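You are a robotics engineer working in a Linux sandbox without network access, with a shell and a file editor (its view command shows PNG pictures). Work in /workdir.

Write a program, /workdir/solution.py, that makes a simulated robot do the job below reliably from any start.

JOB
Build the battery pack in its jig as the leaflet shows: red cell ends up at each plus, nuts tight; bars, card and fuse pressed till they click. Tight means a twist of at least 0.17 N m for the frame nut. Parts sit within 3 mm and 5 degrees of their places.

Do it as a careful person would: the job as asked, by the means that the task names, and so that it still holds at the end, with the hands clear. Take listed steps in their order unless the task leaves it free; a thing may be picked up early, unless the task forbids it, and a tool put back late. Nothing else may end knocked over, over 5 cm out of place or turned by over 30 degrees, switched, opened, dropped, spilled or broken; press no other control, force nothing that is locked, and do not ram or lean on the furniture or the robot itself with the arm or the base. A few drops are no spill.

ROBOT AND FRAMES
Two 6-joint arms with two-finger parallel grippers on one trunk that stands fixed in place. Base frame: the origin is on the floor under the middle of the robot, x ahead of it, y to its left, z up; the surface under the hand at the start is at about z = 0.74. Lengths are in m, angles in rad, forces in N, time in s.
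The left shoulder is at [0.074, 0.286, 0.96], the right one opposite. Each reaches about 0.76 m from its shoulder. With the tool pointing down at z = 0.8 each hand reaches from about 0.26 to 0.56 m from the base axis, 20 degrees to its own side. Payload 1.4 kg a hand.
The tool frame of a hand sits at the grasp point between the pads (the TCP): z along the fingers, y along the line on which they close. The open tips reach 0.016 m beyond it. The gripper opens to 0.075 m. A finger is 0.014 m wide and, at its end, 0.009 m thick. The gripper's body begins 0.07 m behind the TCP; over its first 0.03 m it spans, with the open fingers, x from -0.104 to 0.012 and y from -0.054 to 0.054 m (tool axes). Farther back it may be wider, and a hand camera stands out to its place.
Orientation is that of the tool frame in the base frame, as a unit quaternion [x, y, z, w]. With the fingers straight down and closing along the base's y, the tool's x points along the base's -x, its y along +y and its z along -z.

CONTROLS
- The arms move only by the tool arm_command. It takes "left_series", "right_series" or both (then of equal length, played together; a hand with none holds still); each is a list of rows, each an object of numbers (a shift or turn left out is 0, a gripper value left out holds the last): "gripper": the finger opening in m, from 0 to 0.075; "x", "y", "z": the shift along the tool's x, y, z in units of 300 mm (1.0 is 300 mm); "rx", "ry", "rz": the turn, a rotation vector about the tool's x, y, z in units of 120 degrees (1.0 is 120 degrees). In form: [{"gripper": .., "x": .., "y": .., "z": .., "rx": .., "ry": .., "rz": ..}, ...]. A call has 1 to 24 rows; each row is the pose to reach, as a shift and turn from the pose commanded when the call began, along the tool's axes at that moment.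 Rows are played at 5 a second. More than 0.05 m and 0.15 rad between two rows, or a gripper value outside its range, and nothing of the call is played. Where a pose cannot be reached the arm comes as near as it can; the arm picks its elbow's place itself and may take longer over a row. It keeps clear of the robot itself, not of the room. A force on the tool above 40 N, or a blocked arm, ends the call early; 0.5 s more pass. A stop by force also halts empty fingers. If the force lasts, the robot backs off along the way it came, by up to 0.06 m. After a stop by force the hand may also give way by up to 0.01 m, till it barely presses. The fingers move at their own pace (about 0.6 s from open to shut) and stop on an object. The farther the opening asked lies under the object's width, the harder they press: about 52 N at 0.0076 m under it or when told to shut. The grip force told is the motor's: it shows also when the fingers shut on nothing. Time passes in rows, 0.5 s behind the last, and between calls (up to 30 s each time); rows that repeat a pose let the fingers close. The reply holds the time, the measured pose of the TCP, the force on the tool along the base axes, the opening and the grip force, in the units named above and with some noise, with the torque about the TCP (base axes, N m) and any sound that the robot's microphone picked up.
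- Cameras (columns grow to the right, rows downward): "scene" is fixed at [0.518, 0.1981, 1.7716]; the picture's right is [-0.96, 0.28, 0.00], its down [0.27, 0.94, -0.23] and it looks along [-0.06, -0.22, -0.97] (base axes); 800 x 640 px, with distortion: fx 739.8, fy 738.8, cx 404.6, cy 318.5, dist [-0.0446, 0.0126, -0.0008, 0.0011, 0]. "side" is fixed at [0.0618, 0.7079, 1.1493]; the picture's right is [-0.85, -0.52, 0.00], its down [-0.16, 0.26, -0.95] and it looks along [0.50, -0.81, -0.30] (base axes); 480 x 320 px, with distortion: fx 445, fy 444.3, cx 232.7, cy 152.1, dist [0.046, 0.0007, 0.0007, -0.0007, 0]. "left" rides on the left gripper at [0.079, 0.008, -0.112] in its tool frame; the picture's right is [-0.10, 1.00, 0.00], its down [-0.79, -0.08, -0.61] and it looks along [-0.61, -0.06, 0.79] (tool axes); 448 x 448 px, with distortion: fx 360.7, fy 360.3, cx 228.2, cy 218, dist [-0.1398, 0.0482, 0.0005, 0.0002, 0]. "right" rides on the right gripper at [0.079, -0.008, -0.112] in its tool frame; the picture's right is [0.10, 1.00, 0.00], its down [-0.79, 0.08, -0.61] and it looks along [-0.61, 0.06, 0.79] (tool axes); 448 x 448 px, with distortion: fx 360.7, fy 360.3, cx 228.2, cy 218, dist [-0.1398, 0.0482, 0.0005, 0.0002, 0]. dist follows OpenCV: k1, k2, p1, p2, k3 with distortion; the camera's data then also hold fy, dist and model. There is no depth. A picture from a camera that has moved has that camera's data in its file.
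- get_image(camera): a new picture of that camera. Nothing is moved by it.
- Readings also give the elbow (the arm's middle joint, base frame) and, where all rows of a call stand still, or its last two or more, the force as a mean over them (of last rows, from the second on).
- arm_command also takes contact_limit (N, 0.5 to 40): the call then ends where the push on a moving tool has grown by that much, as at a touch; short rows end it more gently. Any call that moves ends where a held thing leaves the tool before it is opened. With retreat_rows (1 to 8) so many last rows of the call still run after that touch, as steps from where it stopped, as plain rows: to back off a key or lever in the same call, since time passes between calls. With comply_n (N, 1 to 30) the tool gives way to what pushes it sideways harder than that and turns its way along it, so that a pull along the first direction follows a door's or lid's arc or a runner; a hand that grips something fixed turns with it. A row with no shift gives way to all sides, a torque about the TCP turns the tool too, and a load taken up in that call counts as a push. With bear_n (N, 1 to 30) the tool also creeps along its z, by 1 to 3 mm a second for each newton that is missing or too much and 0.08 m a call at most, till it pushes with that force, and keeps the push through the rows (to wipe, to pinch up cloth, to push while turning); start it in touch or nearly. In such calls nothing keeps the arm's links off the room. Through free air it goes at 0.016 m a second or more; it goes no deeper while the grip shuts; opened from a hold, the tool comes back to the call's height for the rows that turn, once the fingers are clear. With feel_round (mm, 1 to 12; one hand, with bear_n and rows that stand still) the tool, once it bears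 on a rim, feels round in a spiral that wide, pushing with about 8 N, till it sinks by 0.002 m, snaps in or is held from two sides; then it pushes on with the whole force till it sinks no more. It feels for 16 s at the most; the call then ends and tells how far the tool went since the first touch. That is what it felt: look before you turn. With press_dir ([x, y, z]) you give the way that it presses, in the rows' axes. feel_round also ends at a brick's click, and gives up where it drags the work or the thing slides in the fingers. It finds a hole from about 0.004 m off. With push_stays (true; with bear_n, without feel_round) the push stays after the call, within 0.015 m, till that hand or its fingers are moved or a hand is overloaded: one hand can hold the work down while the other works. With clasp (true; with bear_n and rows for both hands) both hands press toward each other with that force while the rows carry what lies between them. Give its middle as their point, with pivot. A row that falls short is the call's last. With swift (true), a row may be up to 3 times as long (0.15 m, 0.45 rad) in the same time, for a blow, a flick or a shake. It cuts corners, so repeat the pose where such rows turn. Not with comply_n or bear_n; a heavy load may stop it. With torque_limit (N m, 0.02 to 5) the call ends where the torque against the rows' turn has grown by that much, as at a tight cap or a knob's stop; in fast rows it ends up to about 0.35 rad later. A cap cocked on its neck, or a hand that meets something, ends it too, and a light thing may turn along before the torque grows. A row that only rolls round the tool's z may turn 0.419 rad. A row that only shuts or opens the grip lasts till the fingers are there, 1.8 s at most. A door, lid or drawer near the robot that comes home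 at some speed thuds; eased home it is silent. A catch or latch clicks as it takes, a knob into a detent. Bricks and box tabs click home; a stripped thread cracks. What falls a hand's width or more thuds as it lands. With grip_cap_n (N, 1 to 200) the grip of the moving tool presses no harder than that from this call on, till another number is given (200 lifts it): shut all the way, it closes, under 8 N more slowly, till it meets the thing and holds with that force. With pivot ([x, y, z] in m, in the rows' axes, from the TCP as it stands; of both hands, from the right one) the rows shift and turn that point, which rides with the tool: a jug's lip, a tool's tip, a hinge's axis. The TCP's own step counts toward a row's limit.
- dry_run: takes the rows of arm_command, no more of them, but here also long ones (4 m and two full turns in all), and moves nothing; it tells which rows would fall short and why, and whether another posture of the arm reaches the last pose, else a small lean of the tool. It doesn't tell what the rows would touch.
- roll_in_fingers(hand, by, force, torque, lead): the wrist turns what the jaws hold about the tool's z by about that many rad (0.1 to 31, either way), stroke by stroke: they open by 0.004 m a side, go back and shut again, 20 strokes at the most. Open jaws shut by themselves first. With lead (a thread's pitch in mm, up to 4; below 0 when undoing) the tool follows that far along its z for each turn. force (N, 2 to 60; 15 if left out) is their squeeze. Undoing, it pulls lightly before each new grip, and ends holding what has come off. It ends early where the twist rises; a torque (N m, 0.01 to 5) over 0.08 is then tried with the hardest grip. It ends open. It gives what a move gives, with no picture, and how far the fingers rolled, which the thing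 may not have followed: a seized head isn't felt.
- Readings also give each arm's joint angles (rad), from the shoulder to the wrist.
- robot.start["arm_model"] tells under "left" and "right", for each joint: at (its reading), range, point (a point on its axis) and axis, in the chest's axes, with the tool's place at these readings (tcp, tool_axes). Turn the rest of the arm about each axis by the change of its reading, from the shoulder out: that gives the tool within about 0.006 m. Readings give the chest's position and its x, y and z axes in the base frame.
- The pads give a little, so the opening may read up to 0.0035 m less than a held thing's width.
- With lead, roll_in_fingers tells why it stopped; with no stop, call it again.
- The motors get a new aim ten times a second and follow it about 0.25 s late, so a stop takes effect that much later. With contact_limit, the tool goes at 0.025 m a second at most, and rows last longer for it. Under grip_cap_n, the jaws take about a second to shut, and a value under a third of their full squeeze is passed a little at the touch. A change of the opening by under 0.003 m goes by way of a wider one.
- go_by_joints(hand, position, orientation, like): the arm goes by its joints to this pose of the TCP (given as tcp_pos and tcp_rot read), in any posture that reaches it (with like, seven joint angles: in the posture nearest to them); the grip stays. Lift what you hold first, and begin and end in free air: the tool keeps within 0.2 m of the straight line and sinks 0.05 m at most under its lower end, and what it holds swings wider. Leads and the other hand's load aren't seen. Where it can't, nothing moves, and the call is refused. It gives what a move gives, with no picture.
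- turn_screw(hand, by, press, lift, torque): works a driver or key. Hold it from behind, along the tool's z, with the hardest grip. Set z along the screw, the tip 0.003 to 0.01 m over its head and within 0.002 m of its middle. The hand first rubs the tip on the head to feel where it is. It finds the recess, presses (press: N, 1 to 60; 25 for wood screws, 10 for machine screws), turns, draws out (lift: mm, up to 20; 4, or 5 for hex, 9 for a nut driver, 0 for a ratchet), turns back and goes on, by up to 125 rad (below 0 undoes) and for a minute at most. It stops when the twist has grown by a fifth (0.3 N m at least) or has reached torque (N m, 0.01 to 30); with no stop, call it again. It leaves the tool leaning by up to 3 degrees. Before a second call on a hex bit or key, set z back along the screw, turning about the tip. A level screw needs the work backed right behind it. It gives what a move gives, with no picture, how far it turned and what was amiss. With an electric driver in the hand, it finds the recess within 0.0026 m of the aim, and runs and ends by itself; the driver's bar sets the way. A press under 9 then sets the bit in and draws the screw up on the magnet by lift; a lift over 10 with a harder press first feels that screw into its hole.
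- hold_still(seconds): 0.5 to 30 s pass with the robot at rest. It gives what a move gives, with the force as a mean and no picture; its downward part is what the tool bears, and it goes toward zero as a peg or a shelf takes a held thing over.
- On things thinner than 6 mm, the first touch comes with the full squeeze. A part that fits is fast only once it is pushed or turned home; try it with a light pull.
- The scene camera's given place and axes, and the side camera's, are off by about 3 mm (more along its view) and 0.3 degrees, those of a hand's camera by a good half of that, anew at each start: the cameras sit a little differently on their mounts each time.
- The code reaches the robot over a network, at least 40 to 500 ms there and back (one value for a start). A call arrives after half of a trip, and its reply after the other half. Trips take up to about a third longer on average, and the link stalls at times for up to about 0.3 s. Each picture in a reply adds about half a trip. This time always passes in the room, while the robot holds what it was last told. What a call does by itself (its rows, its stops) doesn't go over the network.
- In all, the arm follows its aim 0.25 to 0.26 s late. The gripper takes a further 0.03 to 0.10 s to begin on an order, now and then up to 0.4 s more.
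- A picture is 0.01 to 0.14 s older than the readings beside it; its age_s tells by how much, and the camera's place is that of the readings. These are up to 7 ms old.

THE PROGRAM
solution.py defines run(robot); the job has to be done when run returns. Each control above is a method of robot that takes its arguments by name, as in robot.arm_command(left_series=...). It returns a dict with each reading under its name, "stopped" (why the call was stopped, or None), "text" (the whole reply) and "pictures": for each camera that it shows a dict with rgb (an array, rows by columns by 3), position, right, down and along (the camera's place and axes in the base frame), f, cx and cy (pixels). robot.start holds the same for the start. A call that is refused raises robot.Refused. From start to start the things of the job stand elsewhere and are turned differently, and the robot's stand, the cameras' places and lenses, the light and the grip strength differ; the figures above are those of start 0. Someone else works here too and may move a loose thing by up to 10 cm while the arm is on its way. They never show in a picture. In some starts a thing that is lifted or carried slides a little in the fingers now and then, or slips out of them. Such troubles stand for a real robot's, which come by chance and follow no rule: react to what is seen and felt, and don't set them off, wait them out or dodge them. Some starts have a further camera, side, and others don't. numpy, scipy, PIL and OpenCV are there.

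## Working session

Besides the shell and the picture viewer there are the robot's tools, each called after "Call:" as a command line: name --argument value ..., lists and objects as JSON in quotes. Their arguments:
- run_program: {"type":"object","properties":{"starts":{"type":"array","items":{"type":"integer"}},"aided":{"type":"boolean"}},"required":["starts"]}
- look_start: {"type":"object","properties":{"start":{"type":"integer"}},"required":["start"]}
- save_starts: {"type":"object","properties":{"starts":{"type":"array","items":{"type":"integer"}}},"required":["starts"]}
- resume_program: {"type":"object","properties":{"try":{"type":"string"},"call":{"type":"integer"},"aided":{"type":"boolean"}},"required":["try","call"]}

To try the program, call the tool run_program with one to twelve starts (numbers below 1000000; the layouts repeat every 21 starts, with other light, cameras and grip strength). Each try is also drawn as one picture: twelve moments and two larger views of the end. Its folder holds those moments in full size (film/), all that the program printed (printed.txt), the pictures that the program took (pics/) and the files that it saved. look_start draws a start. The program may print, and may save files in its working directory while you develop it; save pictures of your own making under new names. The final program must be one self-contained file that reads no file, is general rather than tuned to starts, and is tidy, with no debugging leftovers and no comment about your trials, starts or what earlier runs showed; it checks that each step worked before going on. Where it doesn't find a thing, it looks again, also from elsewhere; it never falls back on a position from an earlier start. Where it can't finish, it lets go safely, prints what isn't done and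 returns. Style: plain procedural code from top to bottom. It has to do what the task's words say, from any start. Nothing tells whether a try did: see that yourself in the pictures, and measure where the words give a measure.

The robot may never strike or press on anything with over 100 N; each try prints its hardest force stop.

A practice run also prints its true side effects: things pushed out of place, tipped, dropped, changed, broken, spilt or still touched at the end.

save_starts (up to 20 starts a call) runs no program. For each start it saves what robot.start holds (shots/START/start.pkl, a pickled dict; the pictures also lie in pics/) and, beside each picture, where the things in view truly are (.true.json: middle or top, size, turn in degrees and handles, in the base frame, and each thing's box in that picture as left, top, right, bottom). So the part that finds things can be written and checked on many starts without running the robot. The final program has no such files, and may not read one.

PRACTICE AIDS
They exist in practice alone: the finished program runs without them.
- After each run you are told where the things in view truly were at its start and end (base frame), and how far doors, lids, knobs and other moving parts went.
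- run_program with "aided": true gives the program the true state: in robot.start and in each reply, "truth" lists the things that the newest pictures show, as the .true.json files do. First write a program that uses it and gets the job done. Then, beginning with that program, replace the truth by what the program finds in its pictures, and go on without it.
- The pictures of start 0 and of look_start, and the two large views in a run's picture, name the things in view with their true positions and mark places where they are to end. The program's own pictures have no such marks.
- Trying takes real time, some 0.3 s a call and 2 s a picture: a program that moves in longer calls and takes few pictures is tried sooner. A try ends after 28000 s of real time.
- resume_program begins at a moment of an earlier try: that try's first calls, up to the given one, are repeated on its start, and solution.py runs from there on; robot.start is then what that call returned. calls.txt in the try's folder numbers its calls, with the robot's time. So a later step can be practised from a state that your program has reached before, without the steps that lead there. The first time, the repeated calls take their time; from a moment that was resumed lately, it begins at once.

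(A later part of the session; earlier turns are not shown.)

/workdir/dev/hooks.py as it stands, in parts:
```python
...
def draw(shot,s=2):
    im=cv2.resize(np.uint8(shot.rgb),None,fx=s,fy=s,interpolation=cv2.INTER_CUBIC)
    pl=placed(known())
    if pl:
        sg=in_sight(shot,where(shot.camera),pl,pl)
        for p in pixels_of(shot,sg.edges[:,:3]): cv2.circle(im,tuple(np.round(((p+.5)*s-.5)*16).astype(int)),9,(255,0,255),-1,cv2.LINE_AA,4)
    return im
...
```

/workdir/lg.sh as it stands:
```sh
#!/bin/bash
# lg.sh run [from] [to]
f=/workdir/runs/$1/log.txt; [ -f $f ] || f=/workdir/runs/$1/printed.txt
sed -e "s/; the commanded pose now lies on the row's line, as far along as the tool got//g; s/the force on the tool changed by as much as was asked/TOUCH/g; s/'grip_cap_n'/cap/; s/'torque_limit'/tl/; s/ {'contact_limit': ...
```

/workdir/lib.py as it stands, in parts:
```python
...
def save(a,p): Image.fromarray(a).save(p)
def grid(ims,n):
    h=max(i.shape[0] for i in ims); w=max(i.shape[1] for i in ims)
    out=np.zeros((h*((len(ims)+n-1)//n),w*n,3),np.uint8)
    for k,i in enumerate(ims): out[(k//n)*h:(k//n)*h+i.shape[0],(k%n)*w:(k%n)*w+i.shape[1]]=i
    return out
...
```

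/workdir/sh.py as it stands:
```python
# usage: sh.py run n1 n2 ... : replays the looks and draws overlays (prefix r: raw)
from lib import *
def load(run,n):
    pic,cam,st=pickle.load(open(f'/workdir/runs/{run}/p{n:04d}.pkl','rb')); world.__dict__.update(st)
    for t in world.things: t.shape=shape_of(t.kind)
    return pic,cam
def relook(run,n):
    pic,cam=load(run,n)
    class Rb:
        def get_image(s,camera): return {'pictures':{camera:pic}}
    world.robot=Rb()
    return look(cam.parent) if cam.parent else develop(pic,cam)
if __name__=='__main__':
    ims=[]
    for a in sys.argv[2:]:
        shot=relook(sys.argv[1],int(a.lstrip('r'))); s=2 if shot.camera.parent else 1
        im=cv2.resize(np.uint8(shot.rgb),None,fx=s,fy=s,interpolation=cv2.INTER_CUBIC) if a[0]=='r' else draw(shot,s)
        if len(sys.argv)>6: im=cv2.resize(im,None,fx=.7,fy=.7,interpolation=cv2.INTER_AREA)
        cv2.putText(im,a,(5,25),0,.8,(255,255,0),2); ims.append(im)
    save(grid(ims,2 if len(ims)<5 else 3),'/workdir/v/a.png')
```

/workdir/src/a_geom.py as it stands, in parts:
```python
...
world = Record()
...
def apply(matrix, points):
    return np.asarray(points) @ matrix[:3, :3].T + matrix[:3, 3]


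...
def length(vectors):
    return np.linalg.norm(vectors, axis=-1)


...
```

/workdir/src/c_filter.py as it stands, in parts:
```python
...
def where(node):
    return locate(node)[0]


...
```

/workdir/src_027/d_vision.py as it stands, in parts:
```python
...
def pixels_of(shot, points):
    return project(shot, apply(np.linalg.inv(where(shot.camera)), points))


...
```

```bash
cd /workdir && W=210 ./lg.sh 028_start0 14 75 | grep -v "^   search" | head -110
```

```text
  14 look r hand [0.3 1.8 -0.4 -0.3 0.2 0] 
  15 t73 r n19 d[-20.7 -50.2 -20.1] got[-20.8 -48.0 -20.6] F[0.2 0.1 0.7] gap75.2  
  16 look r hand [0.0 1.1 0.4 -0.2 0.1 -0.2] plus cell 0.81/0.88[0.4 0.5 0 0 0 0] minus cell 0.70/0.84[0.4 0.2 0 0 -0.3 0]
PICK w56 to jig lean 0.00 holder left at[519.7 78.5 736.7] cost 1.0 legs 1 pitch 25/25 pad[0.0 0 11.0]
  18 t81 r n12 d[-220.8 -325.4 106.9] got[-224.7 -326.0 108.8] F[1.7 -2.2 0.7] gap75.2  
  19 t86 l n20 d[322.9 -450.0 -184.9] got[321.7 -451.8 -180.1] F[0.8 0.4 0.6] gap70.8  
  20 look l hand [2.0 -0.1 1.2 0.3 0.2 -0.2] 
  21 t89 l n4 d[1.9 0.6 -22.7] got[3.2 1.1 -22.4] F[-2.3 1.0 0.4] gap70.8  
  22 look l hand [-0.9 -0.7 0.4 0.2 -0.1 0] 
  23 t92 l n4 d[-0.9 0.7 -20.4] got[0.2 0.3 -20.2] F[0.4 0.7 1.1] gap70.8  
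  24 t93 l n2 d[-1.2 0.6 -0.3] got[-0.8 0.8 -1.7] F[2.9 -2.6 2.8] gap70.7  
  25 t95 l n2 d[-0.4 -0.2 1.3] got[-0.1 0 0.3] F[2.9 -0.5 1.2] gap70.8  
  26 t96 l n3 d[0.0 0 0] got[-0.4 -0.1 0] F[-1.0 0.1 0.3] gap55.3  
  27 t98 l n4 d[0.1 0.5 39.9] got[-3.5 0.5 36.4] F[1.7 -0.2 -3.3] gap55.3  
  28 t102 l n12 d[-98.9 -159.8 4.1] got[-98.1 -157.6 5.1] F[-4.4 3.6 -2.1] gap55.3  
    AIM [0.0 0]
  29 look l hand [-0.6 -1.8 -0.4 0.1 0.3 -0.3] holder 0.74/0.86[0 0.1 0.1 0.2 -0.1 0.1]
  30 t105 l n3 d[1.1 -1.9 -16.7] got[2.5 -0.2 -16.9] F[-1.4 1.7 -2.1] gap55.3  
  31 t106 l n2 d[-1.7 -1.7 0.1] got[-2.5 -1.6 -1.1] F[1.6 -1.2 -2.3] gap55.3  
  32 look l hand [1.2 0.7 -0.7 0 0.1 -0.3] holder 0.65/0.80[0.0 0.1 0 0.1 0 0]
  33 t109 l n2 d[0.2 -1.5 -1.2] got[1.1 -0.5 -1.3] F[2.7 -2.4 -0.2] gap55.3  
  34 t110 l n2 d[-1.0 -0.8 0] got[-0.8 -0.9 -0.1] F[2.5 -1.9 0.7] gap55.3  
  35 t112 l n8 d[0 -0.2 -9.9] got[-1.2 1.5 -2.0] F[0.2 -0.1 -1.3] gap55.3 TOUCH TOUCH
  36 t115 l n7 d[0 -0.1 -8.0] got[-0.2 -1.2 -5.9] F[1.1 2.0 1.3] gap55.3 
      lower holder [0.3 -0.1 9.2] -> [-1.1 0.3 1.3][0.3 -0.5 -0.3]
  37 look l hand [-1.0 0.5 -0.5 0 -0.1 -0.1] holder 0.69/0.75[0 0 0 0.3 0 0]
      in? False holder out 3.5 [-0.6 -0.5 2.3][0.5 -0.4 -0.2]
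  38 t118 l n2 d[0.0 0.1 11.2] got[0.1 1.9 4.4] F[1.3 -0.2 -4.0] gap55.3  
    AIM [-1.3 0]
  39 look l hand [0.3 -0.5 0.7 0.1 0.2 0] holder 0.71/0.77[0 0 0 0 0 0]
  40 t120 l n2 d[-0.1 -0.9 5.9] got[0 1.4 6.1] F[0.3 0.4 -4.0] gap55.3  
  41 t122 l n2 d[0 -2.4 -0.4] got[0.8 -2.5 2.2] F[1.1 -0.4 -1.9] gap55.3  
  42 t123 l n2 d[-0.9 0.3 -2.5] got[-1.0 0.5 -1.5] F[0.1 -0.1 -1.6] gap55.3  
  43 look l hand [-1.3 -0.4 -0.2 0.1 -0.2 0] holder 0.67/0.81[0 0 0 -0.1 0 0]
  44 t126 l n2 d[0.5 0.9 -4.3] got[0.5 1.6 -4.4] F[-0.3 -0.5 -1.0] gap55.3  
  45 t127 l n2 d[0 -0.6 0.1] got[0.5 -1.7 -1.0] F[2.6 -1.7 -0.7] gap55.3  
  46 t129 l n2 d[-0.5 1.3 1.1] got[-0.4 0.2 0.3] F[3.6 -3.1 -1.9] gap55.3  
  47 t130 l n2 d[-0.1 1.2 0.7] got[0.1 1.5 1.4] F[-0.4 1.7 -2.1] gap55.3  
  48 t132 l n9 d[-0.1 -0.2 -11.1] got[-0.4 0.1 -0.6] F[0.3 -1.3 0.3] gap55.3 TOUCH TOUCH
  49 t134 l n9 d[-0.1 -0.2 -10.5] got[-0.2 -0.2 -0.3] F[3.4 -3.2 1.4] gap55.3 TOUCH TOUCH
      lower holder [-1.1 0.1 10.0] -> [-1.8 0.1 9.1][0.1 0.1 -0.4]
  50 t139 l n24 d[0 0 0] got[0.3 -0.2 -8.3] F[-4.3 5.2 2.9] gap55.3 {'bear_n': 4} 
  51 t141 l n3 d[-10.9 6.8 -1.9] got[-0.5 0.3 0.1] F[2.7 -2.3 4.0] gap55.3  
  52 t142 l n3 d[13.1 -8.8 8.1] got[1.6 -0.3 0.7] F[0.0 0.8 1.2] gap55.3  
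      bear_down holder [-1.8 0.1 9.1] -> [-0.3 -1.2 1.8][-0.6 -0.1 -0.4]
  53 t148 l n24 d[0.0 0 0] got[1.0 0.7 0.3] F[4.0 -3.9 3.7] gap55.8 {'bear_n': 4} 
  54 t150 l n3 d[12.5 -8.6 7.8] got[1.6 0 0.8] F[-3.3 3.2 -1.4] gap55.5  
  55 t151 l n3 d[-13.6 11.7 -6.3] got[-2.3 -0.3 -0.8] F[-4.2 4.0 -0.6] gap55.5  
  56 t153 l n3 d[-14.7 11.4 -5.9] got[-2.7 1.6 -1.0] F[1.5 -0.9 1.7] gap55.5  
      bear_down holder [-0.3 -1.2 1.8] -> [-2.7 0.8 1.2][0.2 0.3 0.1]
  57 look l hand [-0.4 1.4 -1.3 -0.3 -0.1 -0.2] holder 0.64/0.74[-0.1 -0.1 0.1 0.2 0.1 0]
      in? False holder out 3.4 [-1.3 0.9 2.6][0.3 0.2 0.4]
  58 t156 l n2 d[0.0 0.2 11.4] got[0.5 2.0 4.3] F[3.2 -3.0 -5.3] gap55.5  
    AIM [1.3 0]
  59 look l hand [0 -0.4 0.7 -0.1 0.1 0] holder 0.69/0.73[0.0 0 0 0 0 0]
  60 t159 l n2 d[2.7 -2.2 5.6] got[-0.7 3.8 4.7] F[2.9 -2.3 -2.7] gap55.5  
  61 t160 l n2 d[3.5 -5.8 0.9] got[0.2 -0.6 0.7] F[0.2 -0.1 -3.0] gap55.5  
  62 t162 l n2 d[3.3 -5.2 0.2] got[0.4 -4.9 0.2] F[1.3 -0.5 -2.8] gap55.5  
  63 t163 l n2 d[3.0 -0.2 0] got[3.0 -0.4 0] F[0.9 -1.3 -2.2] gap55.5  
  64 look l hand [-0.7 -2.2 0.2 0.2 0.1 -0.1] holder 0.66/0.79[0.0 0 0 0 0 0]
  65 t166 l n2 d[2.3 0.9 -2.5] got[1.2 1.1 -3.4] F[0.8 -2.4 -2.8] gap55.5  
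  66 t167 l n2 d[1.1 -0.1 0.9] got[0.9 0.2 0.8] F[-1.7 1.2 -2.7] gap55.5  
  67 t169 l n8 d[-0.1 -0.2 -10.1] got[-1.5 -3.8 -3.6] F[-2.5 2.0 -0.4] gap55.5 TOUCH TOUCH
  68 t171 l n5 d[0 -0.1 -6.4] got[0.3 -0.4 -0.2] F[-1.1 1.2 0.1] gap55.5 TOUCH TOUCH
      lower holder [1.0 0.2 9.2] -> [-0.1 -4.3 5.3][-1.1 0.4 0]
  69 t177 l n24 d[0.0 0 0] got[-0.5 -1.0 -1.3] F[-4.8 4.6 4.0] gap55.5 {'bear_n': 4} 
  70 t179 l n3 d[-10.3 4.0 -0.2] got[-1.2 0 0.5] F[-2.4 1.6 0.6] gap55.5  
      bear_down holder [-0.1 -4.3 5.3] -> [-1.7 -6.1 4.7][-1.9 1.1 0.2]
  71 t184 l n24 d[0 0 0] got[0.6 -0.9 0.4] F[2.5 -3.9 3.9] gap55.5 {'bear_n': 4} 
  72 t186 l n3 d[12.7 -11.2 9.2] got[1.6 -1.2 0.9] F[-3.0 2.0 -2.2] gap55.5  
  73 t188 l n3 d[-11.6 8.2 -5.9] got[-2.1 0.7 -1.2] F[0.3 0 2.3] gap55.5  
      bear_down holder [-1.7 -6.1 4.7] -> [-1.3 -7.6 4.8][-2.0 0.4 -0.2]
  74 t193 l n24 d[0 0 0] got[-1.3 1.1 -0.6] F[-3.3 4.3 3.0] gap55.5 {'bear_n': 4} 
  75 t195 l n2 d[-6.7 4.2 -0.5] got[-0.7 0 0.3] F[-0.8 1.7 2.5] gap55.5  
      bear_down holder [-1.3 -7.6 4.8] -> [-3.5 -6.6 4.6][-2.1 1.4 0]
```

```bash
cd /workdir && n=$(grep -n "PICK w60" runs/028_start0/log.txt | head -1 | cut -d: -f1); W=230 ./lg.sh 028_start0 | sed -n "$n,+62p"
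```

```text
PICK w60 to holder lean 0.00 card right at[550.9 -360.7 741.4] cost 5.1 legs 1 pitch 43/45 pad[-6.0 0 30.0]
  158 t380 r n19 d[112.9 -288.4 22.8] got[113.9 -288.1 26.1] F[0.1 0.1 1.2] gap73.6  
  159 look r hand [0.3 -1.6 0.6 0.4 0 0.1] plus cell 0.78/0.68[-0.4 0.5 0 0 0.2 0]
  160 t383 r n4 d[-0.6 2.4 -23.0] got[-0.9 3.2 -22.3] F[-0.3 -0.2 0.5] gap73.6  
  161 look r hand [-0.2 -0.7 0.5 0.1 -0.1 0] 
  162 t386 r n4 d[0.2 -0.2 -20.4] got[-0.6 0 -19.7] F[0.3 0.2 1.8] gap73.6  
  163 t387 r n2 d[0.8 -0.4 -0.6] got[0.3 0.7 -1.6] F[-2.7 0.3 0] gap73.6  
  164 t389 r n2 d[0.5 -1.1 1.0] got[1.3 -1.2 1.0] F[-1.4 0.6 1.3] gap73.6  
  165 t390 r n3 d[0 0 0] got[0.1 0 0.2] F[-1.6 -0.6 0.4] gap58.7  
  166 t392 r n4 d[-0.1 0.1 39.9] got[-0.6 -0.5 37.6] F[1.3 0 -1.8] gap58.7  
  167 t398 r n18 d[-150.2 245.9 5.8] got[-153.3 245.0 7.9] F[0.7 0.1 2.2] gap58.7  
    AIM [-0.7 0]
  168 look r hand [1.8 -1.0 0.7 0 -0.1 -0.1] holder 0.76/0.71[0.2 0.6 0 0 0.3 0] card 0.72/0.86[-1.9 0.2 0.6 0.2 3.0 0]
  169 t401 r n3 d[4.1 2.6 -16.7] got[4.7 3.1 -17.6] F[0.1 -0.9 0.8] gap58.7  
  170 look r hand [-0.9 -1.8 2.0 0.2 0 0] holder 0.80/0.47[0.2 -0.3 -0.1 -0.1 0 0] card 0.68/0.81[0.2 -0.2 -0.1 -0.4 0.3 0]
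  171 t404 r n2 d[-2.6 1.3 -0.6] got[-2.4 1.7 -0.5] F[0.5 0.4 0.7] gap58.7  
  172 t405 r n2 d[-0.3 -0.5 -0.2] got[-0.3 -0.3 -0.3] F[1.0 0.5 0.1] gap58.7  
  173 t407 r n13 d[0 0.2 -15.9] got[0.9 -0.8 -1.3] F[-3.7 -2.4 2.3] gap58.7 TOUCH TOUCH
  174 t409 r n12 d[0 0.2 -14.6] got[-0.2 0.5 -0.1] F[-3.2 -0.4 3.5] gap58.7 TOUCH TOUCH
      lower card [-0.9 0.2 15.0] -> [-0.2 -0.2 13.6][-0.2 0.2 -0.1]
  175 look r hand [0.2 0.6 0.3 -0.2 -0.2 -0.1] card 0.69/0.76[-0.6 0 0 0 1.1 0]
      in? False card out 13.4 [-0.7 0.4 13.3][-0.1 1.1 0.1]
  176 t412 r n2 d[0.0 -0.1 7.3] got[-1.1 0.1 6.0] F[0.3 0.5 -2.1] gap58.7  
    AIM [-2.0 0]
  177 look r hand [0.4 -0.7 0.8 0 0.1 -0.1] card 0.72/0.81[0.1 -0.1 0 -0.1 0.1 0]
  178 t415 r n2 d[-1.0 0.1 -1.1] got[-1.5 0.2 0.5] F[1.4 -0.3 0.9] gap58.7  
  179 look r hand [-0.5 -1.0 0.9 0.2 0 0] card 0.73/0.81[0.1 0 -0.1 -0.1 0 0]
  180 t417 r n2 d[-0.5 1.0 -3.8] got[0.6 0.6 -3.4] F[0.1 0.4 1.6] gap58.7  
  181 t419 r n2 d[-1.0 0.2 -0.5] got[-1.0 0.8 -0.4] F[0.7 -1.0 1.1] gap58.7  
  182 t420 r n2 d[0.1 -0.6 -0.1] got[0.2 -0.6 -0.3] F[0.0 -0.3 1.2] gap58.7  
  183 t424 r n13 d[0 0.2 -15.9] got[0.5 -1.1 -12.0] F[-0.4 0.7 -0.2] gap58.7 TOUCH TOUCH
  184 t426 r n4 d[0.0 0 -3.9] got[0.0 0.1 -0.3] F[-0.6 0.2 1.1] gap58.7 TOUCH TOUCH
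      lower card [-1.9 0 14.9] -> [-1.3 -1.0 2.9][0.2 -0.4 -0.1]
  185 look r hand [-0.2 0.9 0.9 0 -0.1 -0.1] card 0.74/0.74[0.2 0 0 0 0 0]
      in? True card out 2.6 [-0.4 -0.1 2.5][0.1 -0.5 0]
  186 t432 r n10 d[0.0 0 0] got[3.1 -0.8 -7.8] F[-6.2 -3.9 5.9] gap58.7 {'bear_n': 20, 'feel_round': 3} SANK  [0.0025, -0.0018, -0.0051] heard: snap SANK
  187 t433 r n2 d[-1.9 -1.5 -1.0] got[-0.3 0.3 0.1] F[-3.0 -3.4 3.4] gap58.7  
  188 t435 r n2 d[-1.0 -1.7 -0.6] got[-0.1 0.6 0] F[-0.9 -1.7 3.9] gap58.7  
  189 t436 r n2 d[3.1 4.5 4.0] got[-0.1 0 0.6] F[0.1 -0.1 -2.4] gap58.7  
      bear_down card [-0.4 -0.1 2.5] -> [5.9 -1.3 -1.2][0.0 -9.6 -2.0]
  190 t438 r n3 d[0.0 0 0] got[0.1 -0.4 -0.2] F[0.7 0.5 -1.3] gap65.8  
  191 t439 r n3 d[0.2 -0.4 25.3] got[-0.6 -1.0 24.6] F[-0.8 0.3 -2.3] gap65.8  
  192 look r hand [-0.1 0 0.6 0.1 -0.1 0] holder 0.77/0.28[-0.7 -0.9 0.4 0 -0.1 0] card 0.81/0.79[0.3 0.7 1.6 0 0.8 0.3]
      in? False card out 0.9 [5.9 -0.6 0.5][0.0 -8.8 -1.7]
      in? False card out 0.9 [5.9 -0.6 0.5][0.0 -8.8 -1.7]
PICK w60 to holder lean 0.00 card right at[407.3 -114.4 754.4] cost 6.4 legs 1 pitch 59/50 pad[-6.0 0 30.0]
  194 t445 r n4 d[-0.7 0.6 19.2] got[-2.3 0.4 19.9] F[-0.6 -0.2 1.3] gap73.5  
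  195 look r hand [-0.2 -1.3 0.8 0.2 0 0.1] card 0.75/0.87[-1.3 0.2 0 0.1 1.9 0.6]
  196 t448 r n3 d[0.3 1.8 -19.9] got[0.3 1.3 -19.5] F[-1.2 -0.2 1.1] gap73.5  
  197 look r hand [0.6 1.0 -0.2 -0.2 0 -0.2] card 0.88/0.79[-0.4 -0.2 -0.1 0.1 1.1 0.3]
  198 t450 r n3 d[0.6 -0.6 -19.7] got[1.1 0.9 -19.1] F[0.7 1.3 -0.6] gap73.5  
  199 t452 r n2 d[-0.5 -1.3 -0.5] got[-0.6 -1.1 -0.7] F[-0.7 -1.3 -0.9] gap73.5  
  200 t454 r n3 d[0 0 0] got[0.4 0.9 0.6] F[0.5 0 0] gap58.7  
  201 t456 r n10 d[0 0 7.0] got[-1.2 -0.8 1.1] F[0.4 0 0.9] gap58.7 {'contact_limit': 3} TOUCH heard: pop TOUCH
  202 t458 r n3 d[0 0 0] got[0.8 0.9 0.3] F[-0.3 -0.7 1.2] gap65.7  
TROUBLE the card is stuck in the pack
CLEAR HANDS
  203 t460 r n4 d[0.2 -0.6 40.4] got[0.3 0.3 38.8] F[0.6 -0.3 -0.7] gap65.7  
      in? True card out 2.3 [3.4 -0.1 1.8][0.4 -5.7 -0.9]
THUMB card left z [ 0.17  0.03 -0.98] x [0.97 0.17 0.17]
  204 t464 r n16 d[-191.7 -401.8 159.0] got[-191.9 -403.2 160.4] F[-1.3 3.4 -1.7] gap65.7  
  205 t470 l n24 d[292.9 -471.9 -76.4] got[294.5 -472.1 -77.1] F[-5.1 3.3 -1.5] gap0.0  
  206 t473 l n9 d[-94.9 -180.7 -51.9] got[-98.0 -180.2 -48.5] F[-0.1 -1.1 1.6] gap0.0  
```

```bash
cd /workdir && n=$(grep -n "PICK w6 " runs/028_start8/log.txt | head -1 | cut -d: -f1); W=200 ./lg.sh 028_start8 | sed -n "$n,+125p"
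```

```text
PICK w6 to holder lean -0.23 card right at[450.4 -418.1 743.1] cost 10.5 legs 1 pitch 5/5 pad[0.0 0 34.0]
  94 t203 l n24 d[-95.5 646.9 189.2] got[-98.4 647.8 194.1] F[1.3 1.9 0.9] gap62.5  
  95 t204 l n1 d[-14.8 2.7 1.3] got[-15.2 2.8 1.4] F[0.9 1.5 0.2] gap62.5  
  96 t209 r n21 d[254.4 104.2 -160.0] got[253.4 102.7 -158.9] F[1.5 -1.2 0.2] gap19.9  
  97 look r hand [5.8 1.4 2.1 0.4 -0.3 0.8] card 0.61/0.78[-0.7 0.3 0 -0.3 0.6 -0.1]
  98 t211 r n3 d[2.2 7.3 -18.2] got[3.6 8.4 -19.1] F[-0.1 -1.0 1.4] gap19.9  
  99 look r hand [0.4 0.3 -0.4 0.3 -0.2 0.1] card 0.73/0.88[1.0 -0.1 0 0 -1.7 -0.1]
  100 t212 r n3 d[-1.4 -1.0 -19.6] got[-1.8 -1.3 -20.0] F[0.7 -0.1 0.5] gap19.9  
  101 t214 r n3 d[0.0 0 0] got[0.2 0.7 0.1] F[0.1 -0.1 0.2] gap5.5  
  102 t215 r n4 d[0.1 0.3 39.8] got[0.8 -0.8 37.3] F[1.6 -0.1 -0.9] gap5.5  
  103 t220 r n18 d[-158.3 245.9 5.3] got[-159.5 246.6 7.9] F[0.6 0.5 1.1] gap5.5  
    AIM [-0.7 0]
  104 look r hand [0.7 0.1 0.5 0.2 0 0.1] holder 0.89/0.87[-1.0 1.0 0.2 0 -0.1 -0.1] card 0.71/0.74[-0.5 0.5 -0.1 1.0 -0.2 0]
  105 t222 r n3 d[0.2 1.2 -16.6] got[0.5 0.1 -17.8] F[0.9 0.4 0.8] gap5.5  
  106 look r hand [0.6 0 -0.3 0.3 0.1 0.1] card 0.64/0.73[0.1 0 0 0.1 -0.1 0]
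  107 t223 r n2 d[-0.3 1.7 -1.5] got[0.6 3.3 -1.7] F[-1.8 -2.1 0.4] gap5.5  
  108 t224 r n2 d[-0.6 -1.5 0.3] got[-0.5 -1.6 0.4] F[-1.5 -1.2 0.4] gap5.5  
  109 t225 r n2 d[-0.3 0 -0.2] got[-0.4 -0.3 -0.6] F[0.7 0.6 0.9] gap5.5  
  110 t226 r n9 d[0 0 -11.6] got[0.0 -0.3 -0.2] F[-0.2 -1.0 1.5] gap5.5 TOUCH TOUCH
  111 t228 r n9 d[0 0 -11.4] got[0.3 -0.9 -0.1] F[-0.4 0.5 0.9] gap5.5 TOUCH TOUCH
      lower card [0.0 -0.3 14.8] -> [0.5 -1.7 14.6][-0.3 -13.4 -0.4]
  112 look r hand [-0.7 0.7 -0.2 0.2 0 -0.1] card 0.68/0.75[0.1 0.1 0 0.1 -0.1 0]
      in? False card out 15.1 [0 -0.9 14.8][-0.1 -13.6 -0.2]
  113 t229 r n2 d[0.0 0 5.6] got[0 0.1 4.5] F[0.3 -0.9 -1.5] gap5.5  
    AIM [-2.0 0]
  114 look r hand [0.5 0.3 -0.1 0.2 0.1 0] card 0.68/0.76[0.0 0 0 0.1 -0.1 0]
  115 t231 r n2 d[-0.6 1.3 -1.3] got[-0.2 2.0 -0.3] F[-0.6 -0.2 0.8] gap5.5  
  116 look r hand [0.9 -0.3 -0.4 0.3 0 0.2] card 0.69/0.76[0.0 0 0 0 -0.1 0]
  117 t232 r n2 d[-0.5 0.1 -3.9] got[0.1 -0.5 -4.2] F[-1.1 0.4 0.7] gap5.5  
  118 t233 r n2 d[-0.6 0.6 0.3] got[-0.8 0.6 -0.9] F[0.5 0.7 2.5] gap5.5  
  119 t234 r n2 d[0.2 -0.2 1.2] got[0.3 0 0.4] F[0.0 0 -1.3] gap5.5  
  120 t236 r n9 d[0 0 -11.3] got[0.4 -0.5 -0.8] F[-0.7 -0.3 1.6] gap5.5 TOUCH TOUCH
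  121 t237 r n9 d[0 0 -10.5] got[0.2 -0.3 0] F[1.1 0.9 1.3] gap5.5 TOUCH TOUCH
      lower card [-1.2 0 14.5] -> [-0.6 -0.8 13.7][-0.1 -13.1 0.2]
  122 look r hand [-1.0 0.8 -0.3 0.3 -0.1 -0.2] card 0.65/0.79[0.0 0 0 0 0 0]
      in? False card out 14.4 [-1.3 0.3 14.1][0 -13.4 0.4]
  123 t239 r n2 d[0.0 0 6.2] got[0.4 1.0 5.5] F[0.8 -0.3 -0.3] gap5.5  
    AIM [0.6 0]
  124 look r hand [0.9 0.3 0.1 0.2 0.1 0.1] card 0.69/0.77[0.0 0 0 0 0 0]
  125 t240 r n2 d[2.7 -0.2 -1.5] got[2.0 -0.7 -1.1] F[-0.7 -1.5 -0.4] gap5.5  
  126 look r hand [-0.7 0.5 -0.4 0.2 -0.1 -0.1] card 0.66/0.78[0.0 0 0 0.1 0 0]
  127 t242 r n2 d[1.5 0 -3.2] got[2.1 0.4 -3.4] F[-1.6 -1.5 2.6] gap5.5  
  128 t243 r n2 d[-0.8 -0.8 0.2] got[-0.2 0 0.1] F[1.0 1.8 -0.1] gap5.5  
  129 t244 r n2 d[-0.5 -0.7 0.1] got[-0.3 -1.2 -0.1] F[0.4 1.4 1.0] gap5.5  
  130 t245 r n2 d[-0.3 0.5 0.2] got[-0.1 -0.1 0] F[2.5 0.4 -0.2] gap5.5  
  131 t246 r n2 d[-0.2 0.6 0.2] got[-0.4 0.5 0] F[0.1 0.5 0.5] gap5.5  
  132 t247 r n10 d[0 0 -11.9] got[0.1 0.2 -0.2] F[0.3 -0.2 2.1] gap5.5 TOUCH TOUCH
  133 t248 r n9 d[0 0 -11.7] got[0.3 0.1 -0.1] F[-0.5 -0.4 2.8] gap5.5 TOUCH TOUCH
      lower card [1.2 -0.1 15.1] -> [1.6 0.2 14.8][-0.1 -13.2 -0.1]
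  134 look r hand [0.4 -0.1 -0.2 0.3 0 0.1] card 0.62/0.81[0.0 0 0 0 0 0]
      in? False card out 15.3 [1.9 -0.3 15.0][-0.1 -13.5 -0.3]
  135 t250 r n2 d[0.0 0 5.3] got[-0.1 -0.1 3.9] F[0.7 0.2 -1.8] gap5.5  
    AIM [-0.7 1.2]
  136 look r hand [-0.2 1.0 0.1 0.1 0 -0.2] card 0.65/0.75[0.0 0 0 0 0 0]
  137 look r hand [-0.1 0 0 0 0 0] card 0.66/0.76[0.0 0 0 0 0 0]
  138 t252 r n2 d[-0.1 1.2 -3.3] got[-0.3 0.2 -3.0] F[-0.3 -0.5 1.0] gap5.5  
  139 t253 r n2 d[-0.1 0.9 -0.4] got[-0.1 2.0 0.2] F[1.6 0.1 0.7] gap5.5  
  140 t254 r n2 d[0.1 -1.0 -0.6] got[-0.1 -0.9 -0.7] F[0.0 0 0.3] gap5.5  
  141 t255 r n10 d[0 0 -12.0] got[0.0 0.3 -0.4] F[-0.4 0.1 2.2] gap5.5 TOUCH TOUCH
  142 t256 r n9 d[0 0 -11.6] got[0.4 -1.1 -0.3] F[-1.3 -0.1 -0.3] gap5.5 TOUCH TOUCH
      lower card [-0.2 1.3 15.1] -> [0.2 0.4 14.4][-0.3 -12.8 0.1]
  143 look r hand [0.0 0.5 -0.3 0.3 0 0] card 0.66/0.80[0.0 0 0 0.1 0 0]
      in? False card out 15.1 [-0.1 0.4 14.7][-0.1 -13.1 0.1]
  144 t258 r n2 d[0.0 0 5.6] got[1.3 0.9 4.6] F[0.8 0.6 -0.5] gap5.5  
    AIM [-0.7 -1.2]
  145 look r hand [0.1 0.5 -0.2 0.2 0 -0.1] card 0.66/0.80[0.0 0 0 0 0 0]
  146 t259 r n2 d[-0.6 -2.2 -1.6] got[0.1 -1.3 -1.1] F[-1.6 -0.5 0.1] gap5.5  
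  147 look r hand [-0.4 0.4 -0.5 0.2 -0.1 -0.1] card 0.68/0.82[0.0 0.1 0 0.1 0 0]
  148 t261 r n2 d[0.2 -1.1 -3.4] got[-0.3 -1.7 -3.0] F[-1.9 -0.9 1.1] gap5.5  
  149 t262 r n2 d[0.2 0.3 -0.4] got[-0.1 -0.4 -1.1] F[0.1 1.1 1.5] gap5.5  
  150 t263 r n2 d[0.3 0.7 0.7] got[-0.4 0.3 0.1] F[1.1 1.1 -0.8] gap5.5  
  151 t264 r n2 d[0.7 0.5 0.6] got[1.4 0.3 1.4] F[1.7 1.4 -1.0] gap5.5  
  152 t265 r n2 d[-0.8 0.1 -0.9] got[-0.5 0.6 -0.5] F[0.9 -0.3 0.6] gap5.5  
  153 t266 r n10 d[0 0 -12.4] got[-0.1 -0.9 -1.4] F[-1.1 0.3 3.0] gap5.5 TOUCH TOUCH
  154 t267 r n9 d[0 0 -11.0] got[-0.1 0.3 0.1] F[0.7 0.3 2.5] gap5.5 TOUCH TOUCH
      lower card [0.5 -0.7 15.6] -> [0.2 -1.4 14.3][-0.1 -13.2 0]
  155 look r hand [0.8 -0.1 -0.5 0.3 0.1 0.1] card 0.64/0.82[0.0 0 0 0.1 0 0]
      in? False card out 15.1 [0.4 -2.3 14.8][0 -13.5 -0.1]
  156 t269 r n2 d[0.0 0 5.6] got[1.0 0.7 4.6] F[0.4 0.5 -1.7] gap5.5  
    AIM [-3.3 0]
  157 look r hand [0.4 0.7 0 0.2 0.1 0] card 0.63/0.85[0.0 0 0 0 0 0]
  158 t270 r n2 d[-2.9 1.8 -1.4] got[-2.1 2.0 -0.3] F[-0.7 -1.1 -1.4] gap5.5  
  159 t271 r n2 d[-0.8 -0.2 -1.0] got[-1.1 0.6 -1.2] F[1.1 -0.1 0] gap5.5  
      SLID card 6.0
  160 look r hand [0.5 0.1 -0.5 0.3 0 0.1] card 0.80/0.88[0.7 -1.0 1.5 0 -0.7 0.1]
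  161 t273 r n2 d[0.7 0.7 -4.3] got[1.1 -0.6 -3.2] F[-2.7 -1.4 5.1] gap5.5  
  162 t274 r n2 d[-0.2 1.5 -1.2] got[-0.4 1.3 -0.6] F[-2.5 -1.6 8.5] gap5.5  
  163 t275 r n2 d[0.0 -0.1 -0.6] got[1.4 0.8 -1.8] F[-0.2 0.1 0.9] gap5.5  
  164 t276 r n2 d[-1.6 -1.2 1.1] got[-0.5 -0.6 0.9] F[1.3 1.6 -0.8] gap5.5  
  165 t277 r n2 d[-0.8 -0.4 0.3] got[-0.6 0.2 0.5] F[-1.3 0.3 -0.6] gap5.5  
  166 t278 r n10 d[0 0 -12.5] got[1.5 0.5 -4.6] F[-0.5 0.3 0.2] gap5.5 TOUCH TOUCH
  167 t280 r n7 d[0 0 -7.9] got[0.4 -0.4 -0.6] F[-0.4 0.4 0.7] gap5.5 TOUCH TOUCH
      lower card [-2.0 0.8 15.5] -> [0.0 0.9 10.4][0.3 -13.7 0]
  168 look r hand [-0.5 1.0 -0.3 0.1 0 -0.2] card 0.83/0.86[0.2 -0.2 0.6 0.1 -0.1 -0.1]
      in? False card out 11.6 [-0.9 1.2 11.2][0.4 -14.0 0.1]
  169 t281 r n2 d[0.0 0 9.0] got[-0.3 -0.3 8.5] F[-0.4 -0.5 -2.0] gap5.5  
    AIM [1.9 0]
  170 look r hand [0.2 0.4 -0.2 0.2 0.1 0] card 0.78/0.83[0.1 -0.1 0.3 0.1 -0.1 0]
  171 t283 r n2 d[5.0 -0.4 -2.2] got[5.3 0.1 -1.5] F[-1.5 -0.3 0.2] gap5.5  
  172 look r hand [-0.4 0.4 -0.3 0.3 0 -0.1] card 0.76/0.83[0.1 -0.1 0.1 -0.1 -0.1 0]
  173 t284 r n2 d[0.4 -0.6 -3.5] got[0.8 -0.2 -1.8] F[-2.8 -1.3 8.2] gap5.5  
  174 t285 r n2 d[-0.7 -0.7 -1.8] got[0.3 -0.4 -0.5] F[-0.9 0.8 11.2] gap5.5  
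  175 t286 r n2 d[-0.9 0 -1.3] got[0.3 0 -0.3] F[-1.2 1.4 13.5] gap5.5  
TROUBLE the right hand is held up
CLEAR HANDS
  176 t288 r n3 d[0.1 0 24.9] got[-2.6 -1.9 19.8] F[-0.1 0 -1.2] gap5.5  
PUT card [451.4 -417.8 743.4]
  177 t294 r n24 d[137.7 -171.7 70.9] got[138.8 -170.0 71.0] F[-3.8 0.5 -0.5] gap5.5  
  178 t296 r n11 d[22.0 -78.4 -84.0] got[21.7 -78.2 -83.8] F[0.9 -0.3 0.2] gap5.5  
    AIM [-0.7 0]
      SLID card 1.4
  179 look r hand [0.0 0.4 -1.8 -0.1 0.1 -0.4] card 0.81/0.58[0.2 0.7 0.1 1.2 -0.2 0]
  180 t298 r n3 d[-2.1 -1.7 -17.1] got[-2.3 -1.4 -17.6] F[2.3 0.2 0] gap5.5  
  181 look r hand [0.3 0.4 0 0.1 0.2 -0.1] card 0.80/0.61[0.0 -0.1 0.4 0.1 0 0]
  182 t300 r n2 d[0 -0.5 -1.8] got[-0.3 0.5 -1.0] F[0.5 0.6 0.2] gap5.5  
  183 t301 r n2 d[0.3 -1.0 -0.9] got[0.2 -0.8 -1.7] F[-2.4 0.8 -0.2] gap5.5  
  184 t304 r n12 d[-0.1 -0.1 -14.9] got[0.2 -0.4 -10.1] F[-1.1 1.0 0.8] gap5.5 TOUCH TOUCH
  185 t305 r n4 d[0 0 -4.8] got[0.1 0.3 0] F[-1.1 0 1.8] gap5.5 TOUCH TOUCH
      lower card [-0.7 -0.1 14.2] -> [-0.4 -0.1 4.0][-0.2 -0.1 0]
  186 look r hand [-1.0 0.2 0.2 0.1 0.2 0] card 0.72/0.60[0.0 -0.1 0.3 0 0 0]
      in? True card out 4.0 [-0.3 -1.0 4.0][-0.1 0 0]
  187 t307 r n3 d[0.0 0 0] got[-0.3 0.9 0.3] F[-0.4 1.4 1.0] gap12.1  
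  188 t308 r n3 d[0.1 0.3 24.9] got[-0.8 0.5 22.2] F[0.5 -0.4 -2.0] gap12.1  
  189 look r hand [-0.3 0.5 0.1 0.1 0.1 -0.2] card 0.78/0.87[0.2 -0.7 -0.1 -0.2 -0.1 -0.1]
  190 t310 r n4 d[0.2 0.5 39.9] got[-0.6 1.5 39.7] F[0.7 0.5 -1.5] gap12.1  
PICK w6 to holder lean -0.23 card right at[451.2 -417.7 748.0] cost 10.0 legs 1 pitch 15/15 pad[0.0 0 34.0]
```

```bash
cd /workdir && export OMP_NUM_THREADS=1 && cat > sh2.py <<'E'
# crops round a part: sh2.py run kind size n...
from sh import *
ims=[]; size=int(sys.argv[3])
for a in sys.argv[4:]:
    shot=relook(sys.argv[1],int(a)); c=[t for t in world.things if t.kind==sys.argv[2]]; t=min(c,key=lambda t:length(where(t)[:3,3]-where(shot.camera.parent or world.table)[:3,3])); s=max(2,round(440/size))
    p=np.clip(pixels_of(shot,apply(where(t),t.shape.middle)[None])[0],size/2,np.array(shot.rgb.shape[1::-1])-size/2); x,y=np.int32((p-size/2)*s)
    raw=cv2.resize(np.uint8(shot.rgb),None,fx=s,fy=s,interpolation=cv2.INTER_CUBIC); ov=draw(shot,s)
    im=np.vstack([i[y:y+size*s,x:x+size*s] for i in (raw,ov)]).copy(); cv2.putText(im,a,(5,25),0,.8,(255,255,0),2); ims.append(im)
save(grid(ims,4),'/workdir/v/a.png')
E
python sh2.py 028_start8 card 220 99 112 168 186
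```

```text
(no output)
```

View /workdir/v/a.png

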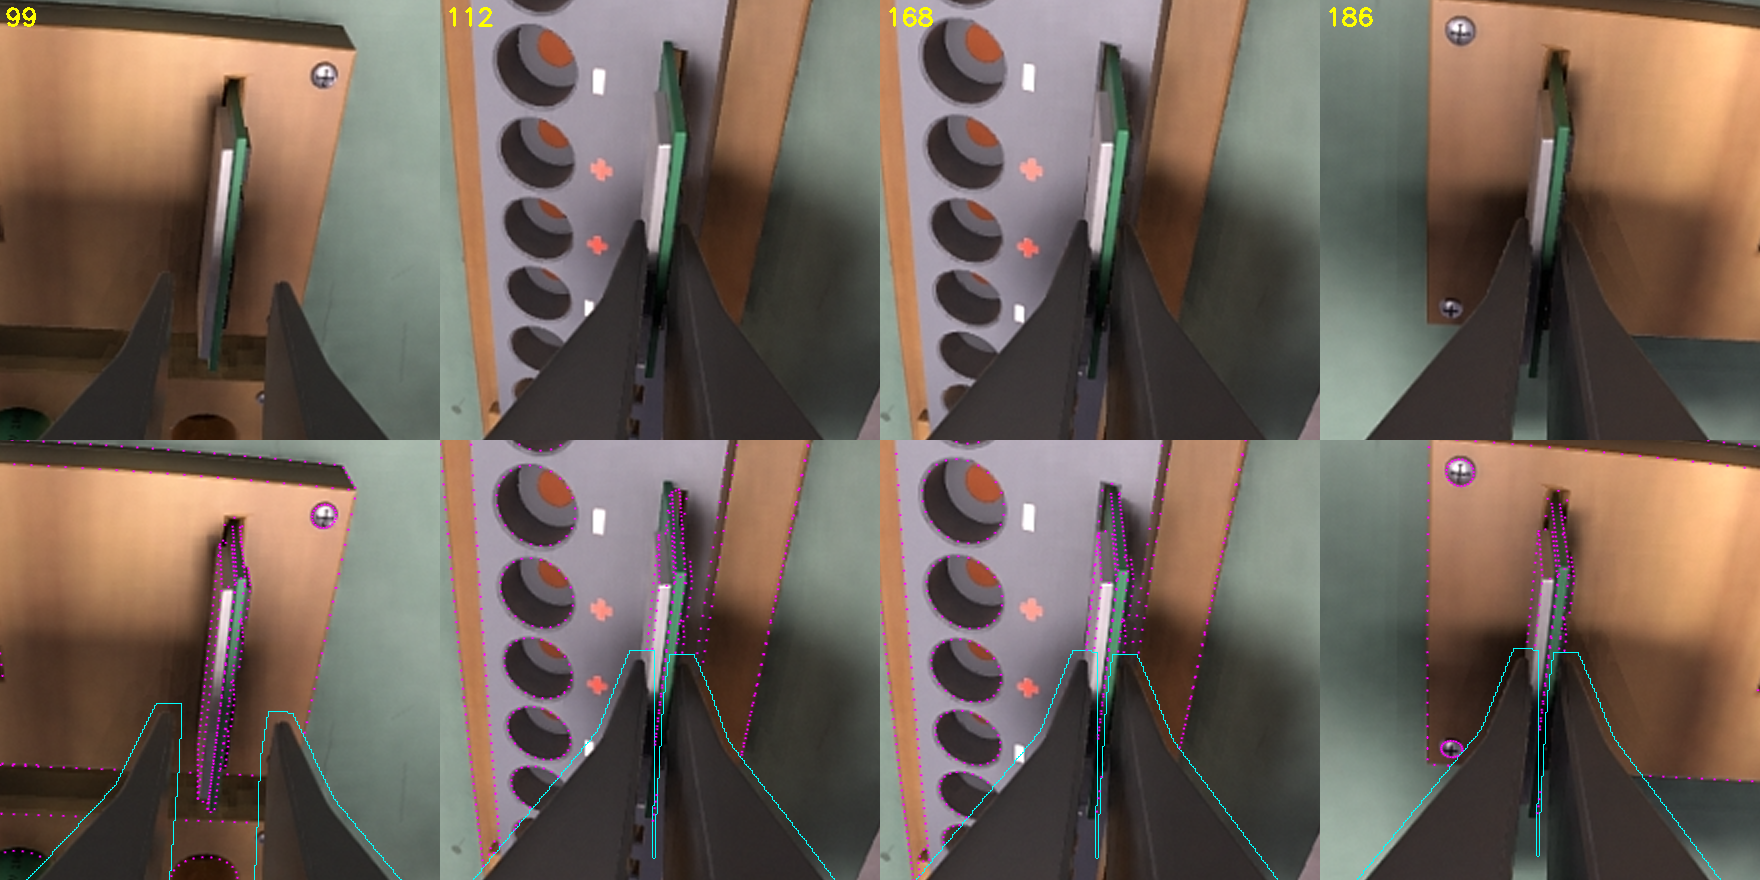

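```bash
cd /workdir && for k in 8 29 14 35 4 5 23; do echo "=== $k"; grep -h "^PICK w\|^TROUBLE\|lower card\|lower fuse\|^PUT\|SLID\|in? True" runs/028_start$k/log.txt | grep -v holder.out | sed -e 's/lower card.*->//; s/lower fuse.*->/F/; s/^ *//; s/PICK \(w[0-9]*\).*pitch/\nPICK \1/; s/\]\[[^ ]* / r/; s/ [^ ]*\]$//; s/TROUBLE/T:/' | cut -c1-50 | tr '\n' '|' | fold -w 240; echo; done
```

```text
=== 8
|PICK w56 20/20 pad[0.0 0.0|SLID holder 1.4||PICK w6 5/5 pad[0.0 0.0|[0.5 -1.7 14.6 r-13.4|[-0.6 -0.8 13.7 r-13.1|[1.6 0.2 14.8 r-13.2|[0.2 0.4 14.4 r-12.8|[0.2 -1.4 14.3 r-13.2|SLID card 6.0|[0.0 0.9 10.4 r-13.7|T: the right hand is held u
p|PUT card [451.4 -417.8|SLID card 1.4|[-0.4 -0.1 4.0 r-0.1|in? True card out 4.0 [-0.3 -1.0 4.0 r0.0||PICK w6 15/15 pad[0.0 0.0|[0.2 0.7 12.8 r-13.5|[-0.2 0.1 12.2 r-13.7|T: the right hand is held up|PUT card [451.6 -417.5|[-0.5 1.2 4.3 r-
0.2|in? True card out 4.3 [-0.3 0.7 4.1 r-0.1||PICK w6 -4/-5 pad[0.0 0.0|[0.5 2.5 15.7 r-13.2|[-1.5 0.2 10.7 r-13.3|[0.4 0.2 8.7 r-12.6|[0.5 1.6 14.2 r-12.8|[0.0 -0.9 8.9 r-13.1|[-0.5 -0.1 9.2 r-13.5|[3.1 1.1 14.8 r-13.2|[0.4 3.2 14.9 r-13.
6|[2.1 -0.8 14.5 r-13.4|[-0.3 -0.8 8.2 r-13.7|in? True card out 8.6 [0.3 -0.6 8.2 r-13.6|in? True card out 2.3 [-1.5 -0.4 1.9 r1.7|in? True card out 0.8 [-0.5 0.8 0.7 r0.8||PICK w29 -20/70 pad[-7.6 0.0|PUT fuse [451.6 -417.3|F [1.5 -0.7 6.9
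 r15.4|in? True fuse out 7.9 [1.5 -2.3 7.1 r15.3|
=== 29
|PICK w56 20/20 pad[0.0 0.0||PICK w6 5/5 pad[0.0 0.0|[0.1 -0.8 9.0 r-13.2|[-0.6 -0.7 8.6 r-13.4|[4.5 0.1 15.3 r-14.0|[-0.3 0.4 14.4 r-13.1|[1.9 -1.2 14.3 r-13.5|[-1.1 0.3 14.2 r-13.4|[3.8 -1.2 14.1 r-13.7|[-0.0 2.0 13.6 r-13.8|[2.3 -1.0 14.
4 r-13.7|[0.3 -0.6 7.2 r-13.6|in? True card out 8.0 [-0.3 0.5 7.7 r-13.5||PICK w60 -13/-6 pad[0.0 0.0|T: the card is stuck in the pack|in? True card out 7.6 [2.7 -0.9 6.6 r-6.0|T: the card is not fast in its place|in? True card out 5.9 [0.3
 -0.1 5.3 r-0.7|T: the card is not fast in its place|in? True card out 6.1 [-0.7 -0.9 5.8 r2.3|T: the card is not fast in its place|in? True card out 2.5 [0.9 -0.3 1.8 r-1.0|T: the card is not fast in its place|in? True card out 2.6 [0.5 0.
9 2.3 r-0.9|in? True card out 2.6 [0.5 0.9 2.3 r-0.9||PICK w60 -16/-15 pad[0.0 0.0|T: the card is stuck in the pack|in? True card out 3.4 [0.9 0.1 3.1 r-1.0|T: the card is not fast in its place|in? True card out 3.4 [-0.7 0.2 3.2 r-0.4|T: t
he card is not fast in its place||PICK w29 -20/70 pad[-7.6 0.0|PUT fuse [443.8 -424.9|F [0.4 -0.4 10.7 r15.6|F [-1.3 -0.5 10.4 r15.9|F [1.8 -0.4 6.9 r16.1|in? True fuse out 7.7 [1.2 -0.4 7.1 r16.0||PICK w8 5/5 pad[0.0 0.0|F [0.9 -0.8 10.7 r
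-16.5|F [-0.9 0.0 11.2 r-16.0|
=== 14
|PICK w56 20/20 pad[0.0 0.0||PICK w6 10/10 pad[0.0 0.0|[0.3 -0.7 13.5 r-13.0|[-0.3 -0.9 13.4 r-13.3|[1.1 0.1 14.4 r-13.4|[0.8 1.1 13.3 r-13.5|[0.8 -0.2 14.4 r-13.4|[-0.1 -0.5 12.8 r-13.4|[2.1 -1.8 14.3 r-13.2|[-0.4 1.0 12.5 r-13.2|[1.4 -0.5
 14.3 r-13.2|[0.0 -1.3 12.6 r-13.1|[2.1 1.4 14.4 r-13.1|[-2.0 0.8 13.8 r-13.7|[4.9 -0.1 13.8 r-13.5|[-0.2 -1.7 12.0 r-13.5|T: the card does not go into its place|PUT card [453.5 -401.8|[-0.9 0.1 10.6 r-13.1|[-1.0 0.0 11.4 r-13.2|[1.5 0.2 12
.8 r-13.1|[0.8 0.1 12.5 r-13.5|[-0.6 -1.0 7.9 r-12.8|SLID card 6.0|[-1.5 -0.3 10.8 r-13.2|[3.1 -0.3 15.3 r-13.2|SLID card 6.0|T: the right hand is held up|PUT card [453.5 -401.9|T: the right hand is held up|
=== 35
|PICK w56 20/20 pad[0.0 0.0||PICK w6 10/10 pad[0.0 0.0|[0.7 -0.1 8.3 r-13.2|[-1.5 1.7 13.9 r-13.5|[1.5 -0.8 9.1 r-13.2|[0.7 2.1 14.9 r-13.2|[1.0 -1.9 9.2 r-12.9|[-0.4 -3.4 14.6 r-13.5|[2.6 -0.9 15.3 r-13.0|[0.9 1.9 15.6 r-13.6|[0.5 -1.7 10.
7 r-13.4|[-0.8 -0.5 10.9 r-13.9|T: the right hand is held up|PUT card [456.9 -409.8|[-0.3 -0.6 15.4 r-0.2|[-2.3 1.3 15.6 r-0.0|[0.2 -0.6 15.7 r0.3|[-0.9 2.4 1.9 r0.0|in? True card out 2.9 [-0.3 1.1 2.9 r0.0||PICK w6 -1/0 pad[0.0 0.0|[1.3 -0
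.5 12.1 r-13.6|[0.3 -0.9 11.6 r-13.2|T: the right hand is held up|PUT card [456.9 -409.6|[0.2 2.8 13.7 r-13.1|SLID card 1.4|[-0.3 0.4 14.4 r-13.6|[0.1 1.7 16.3 r-13.3|[-0.4 2.5 15.4 r-13.2|[-0.2 1.5 13.3 r-13.6|[-0.0 2.1 15.8 r-14.3|T: the 
right hand is held up|PUT card [457.0 -409.5|T: the right hand is held up||PICK w6 0/0 pad[0.0 0.0|[0.7 0.6 8.4 r-13.7|in? True card out 8.7 [0.0 -0.2 8.3 r-13.6|in? True card out 2.3 [-1.6 -0.2 2.0 r2.3|in? True card out 1.4 [-0.4 0.5 1.3 
r0.7||PICK w29 15/15 pad[-7.6 0.0|
=== 4
|PICK w56 15/15 pad[0.0 0.0|SLID holder 1.4||PICK w6 10/10 pad[0.0 0.0|[1.4 -0.0 9.0 r-13.6|[0.3 0.8 9.6 r-13.5|[1.2 -1.8 13.4 r-13.3|[0.2 0.3 13.2 r-13.2|[0.8 -1.8 15.0 r-13.2|[-1.6 0.4 15.2 r-13.4|[3.7 0.7 15.3 r-13.8|[0.5 1.4 8.5 r-13.3|
[2.4 -1.2 15.1 r-13.2|[1.2 1.2 9.3 r-13.9|[1.7 0.7 13.0 r-13.4|[-2.0 0.5 15.1 r-13.5|[5.8 1.8 15.0 r-13.5|[0.2 1.4 13.6 r-13.2|T: the card does not go into its place|PUT card [495.8 -297.6|[-0.8 -0.1 14.0 r0.3|[-1.5 -0.9 12.7 r-0.3|[0.7 -0.
4 2.2 r0.0|in? True card out 3.0 [0.7 -1.7 2.9 r-0.0||PICK w6 20/20 pad[0.0 0.0|[1.8 1.7 16.4 r-13.8|[0.3 1.2 10.4 r-13.5|[5.2 2.5 16.4 r-14.0|T: the right hand is held up|PUT card [495.8 -297.4|[-0.1 0.6 16.4 r-0.2|[-1.7 -0.4 15.9 r0.1|[0.
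6 0.0 2.3 r0.2|in? True card out 3.6 [0.7 -0.9 3.5 r0.1||PICK w6 -5/-5 pad[0.0 0.0|SLID card 6.0|T: the right hand is held up|PUT card [495.9 -297.7|T: the right hand is held up|T: there is no room to put the card down|
=== 5
|PICK w56 15/15 pad[0.0 0.0||PICK w6 0/0 pad[0.0 0.0|[1.1 -1.2 14.4 r-13.8|[-0.3 -0.6 13.9 r-13.4|[1.6 -0.2 15.2 r-13.0|[0.6 1.9 9.3 r-13.4|[0.4 -1.9 14.9 r-13.4|[-0.2 -0.5 13.9 r-13.8|[4.8 -0.5 15.2 r-13.9|[-0.7 0.3 13.8 r-13.3|[0.9 -1.6 1
5.2 r-13.2|[-0.3 -2.1 14.1 r-13.4|[2.6 1.1 15.9 r-13.6|[-2.8 -0.2 15.8 r-13.3|[7.1 -0.8 15.7 r-14.2|[0.8 0.0 14.9 r-13.2|T: the card does not go into its place|PUT card [514.6 -366.2|[-0.6 0.6 11.1 r-13.4|[-1.2 -1.0 10.5 r-12.7|[1.7 0.6 15.
0 r-13.1|[0.5 1.3 14.1 r-12.8|[-0.9 -0.4 10.8 r-12.9|[-4.2 0.6 14.6 r-13.2|[2.9 0.5 15.2 r-13.2|[-1.0 1.9 12.7 r-13.1|[1.4 -1.2 14.6 r-12.9|[-0.9 -0.8 10.3 r-13.1|[1.1 1.5 14.7 r-13.1|[-2.8 -0.5 14.7 r-13.0|[3.8 -0.0 15.1 r-13.3|[-0.9 0.2 1
0.8 r-12.7|T: the card does not go into its place|PUT card [514.6 -366.0|[-0.6 -0.1 1.8 r0.4|in? True card out 1.4 [-0.5 -0.1 1.4 r0.4||PICK w60 39/40 pad[-7.0 0.0|T: the card is not where it was|
=== 23
|PICK w56 10/10 pad[0.0 0.0||PICK w6 5/5 pad[0.0 0.0|[0.7 -1.3 8.6 r-13.2|in? True card out 8.8 [0.0 0.3 8.5 r-13.1||PICK w60 68/60 pad[0.0 0.0|T: the card is not where it was|T: no card is to be seen|T: no card is to be seen|
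```

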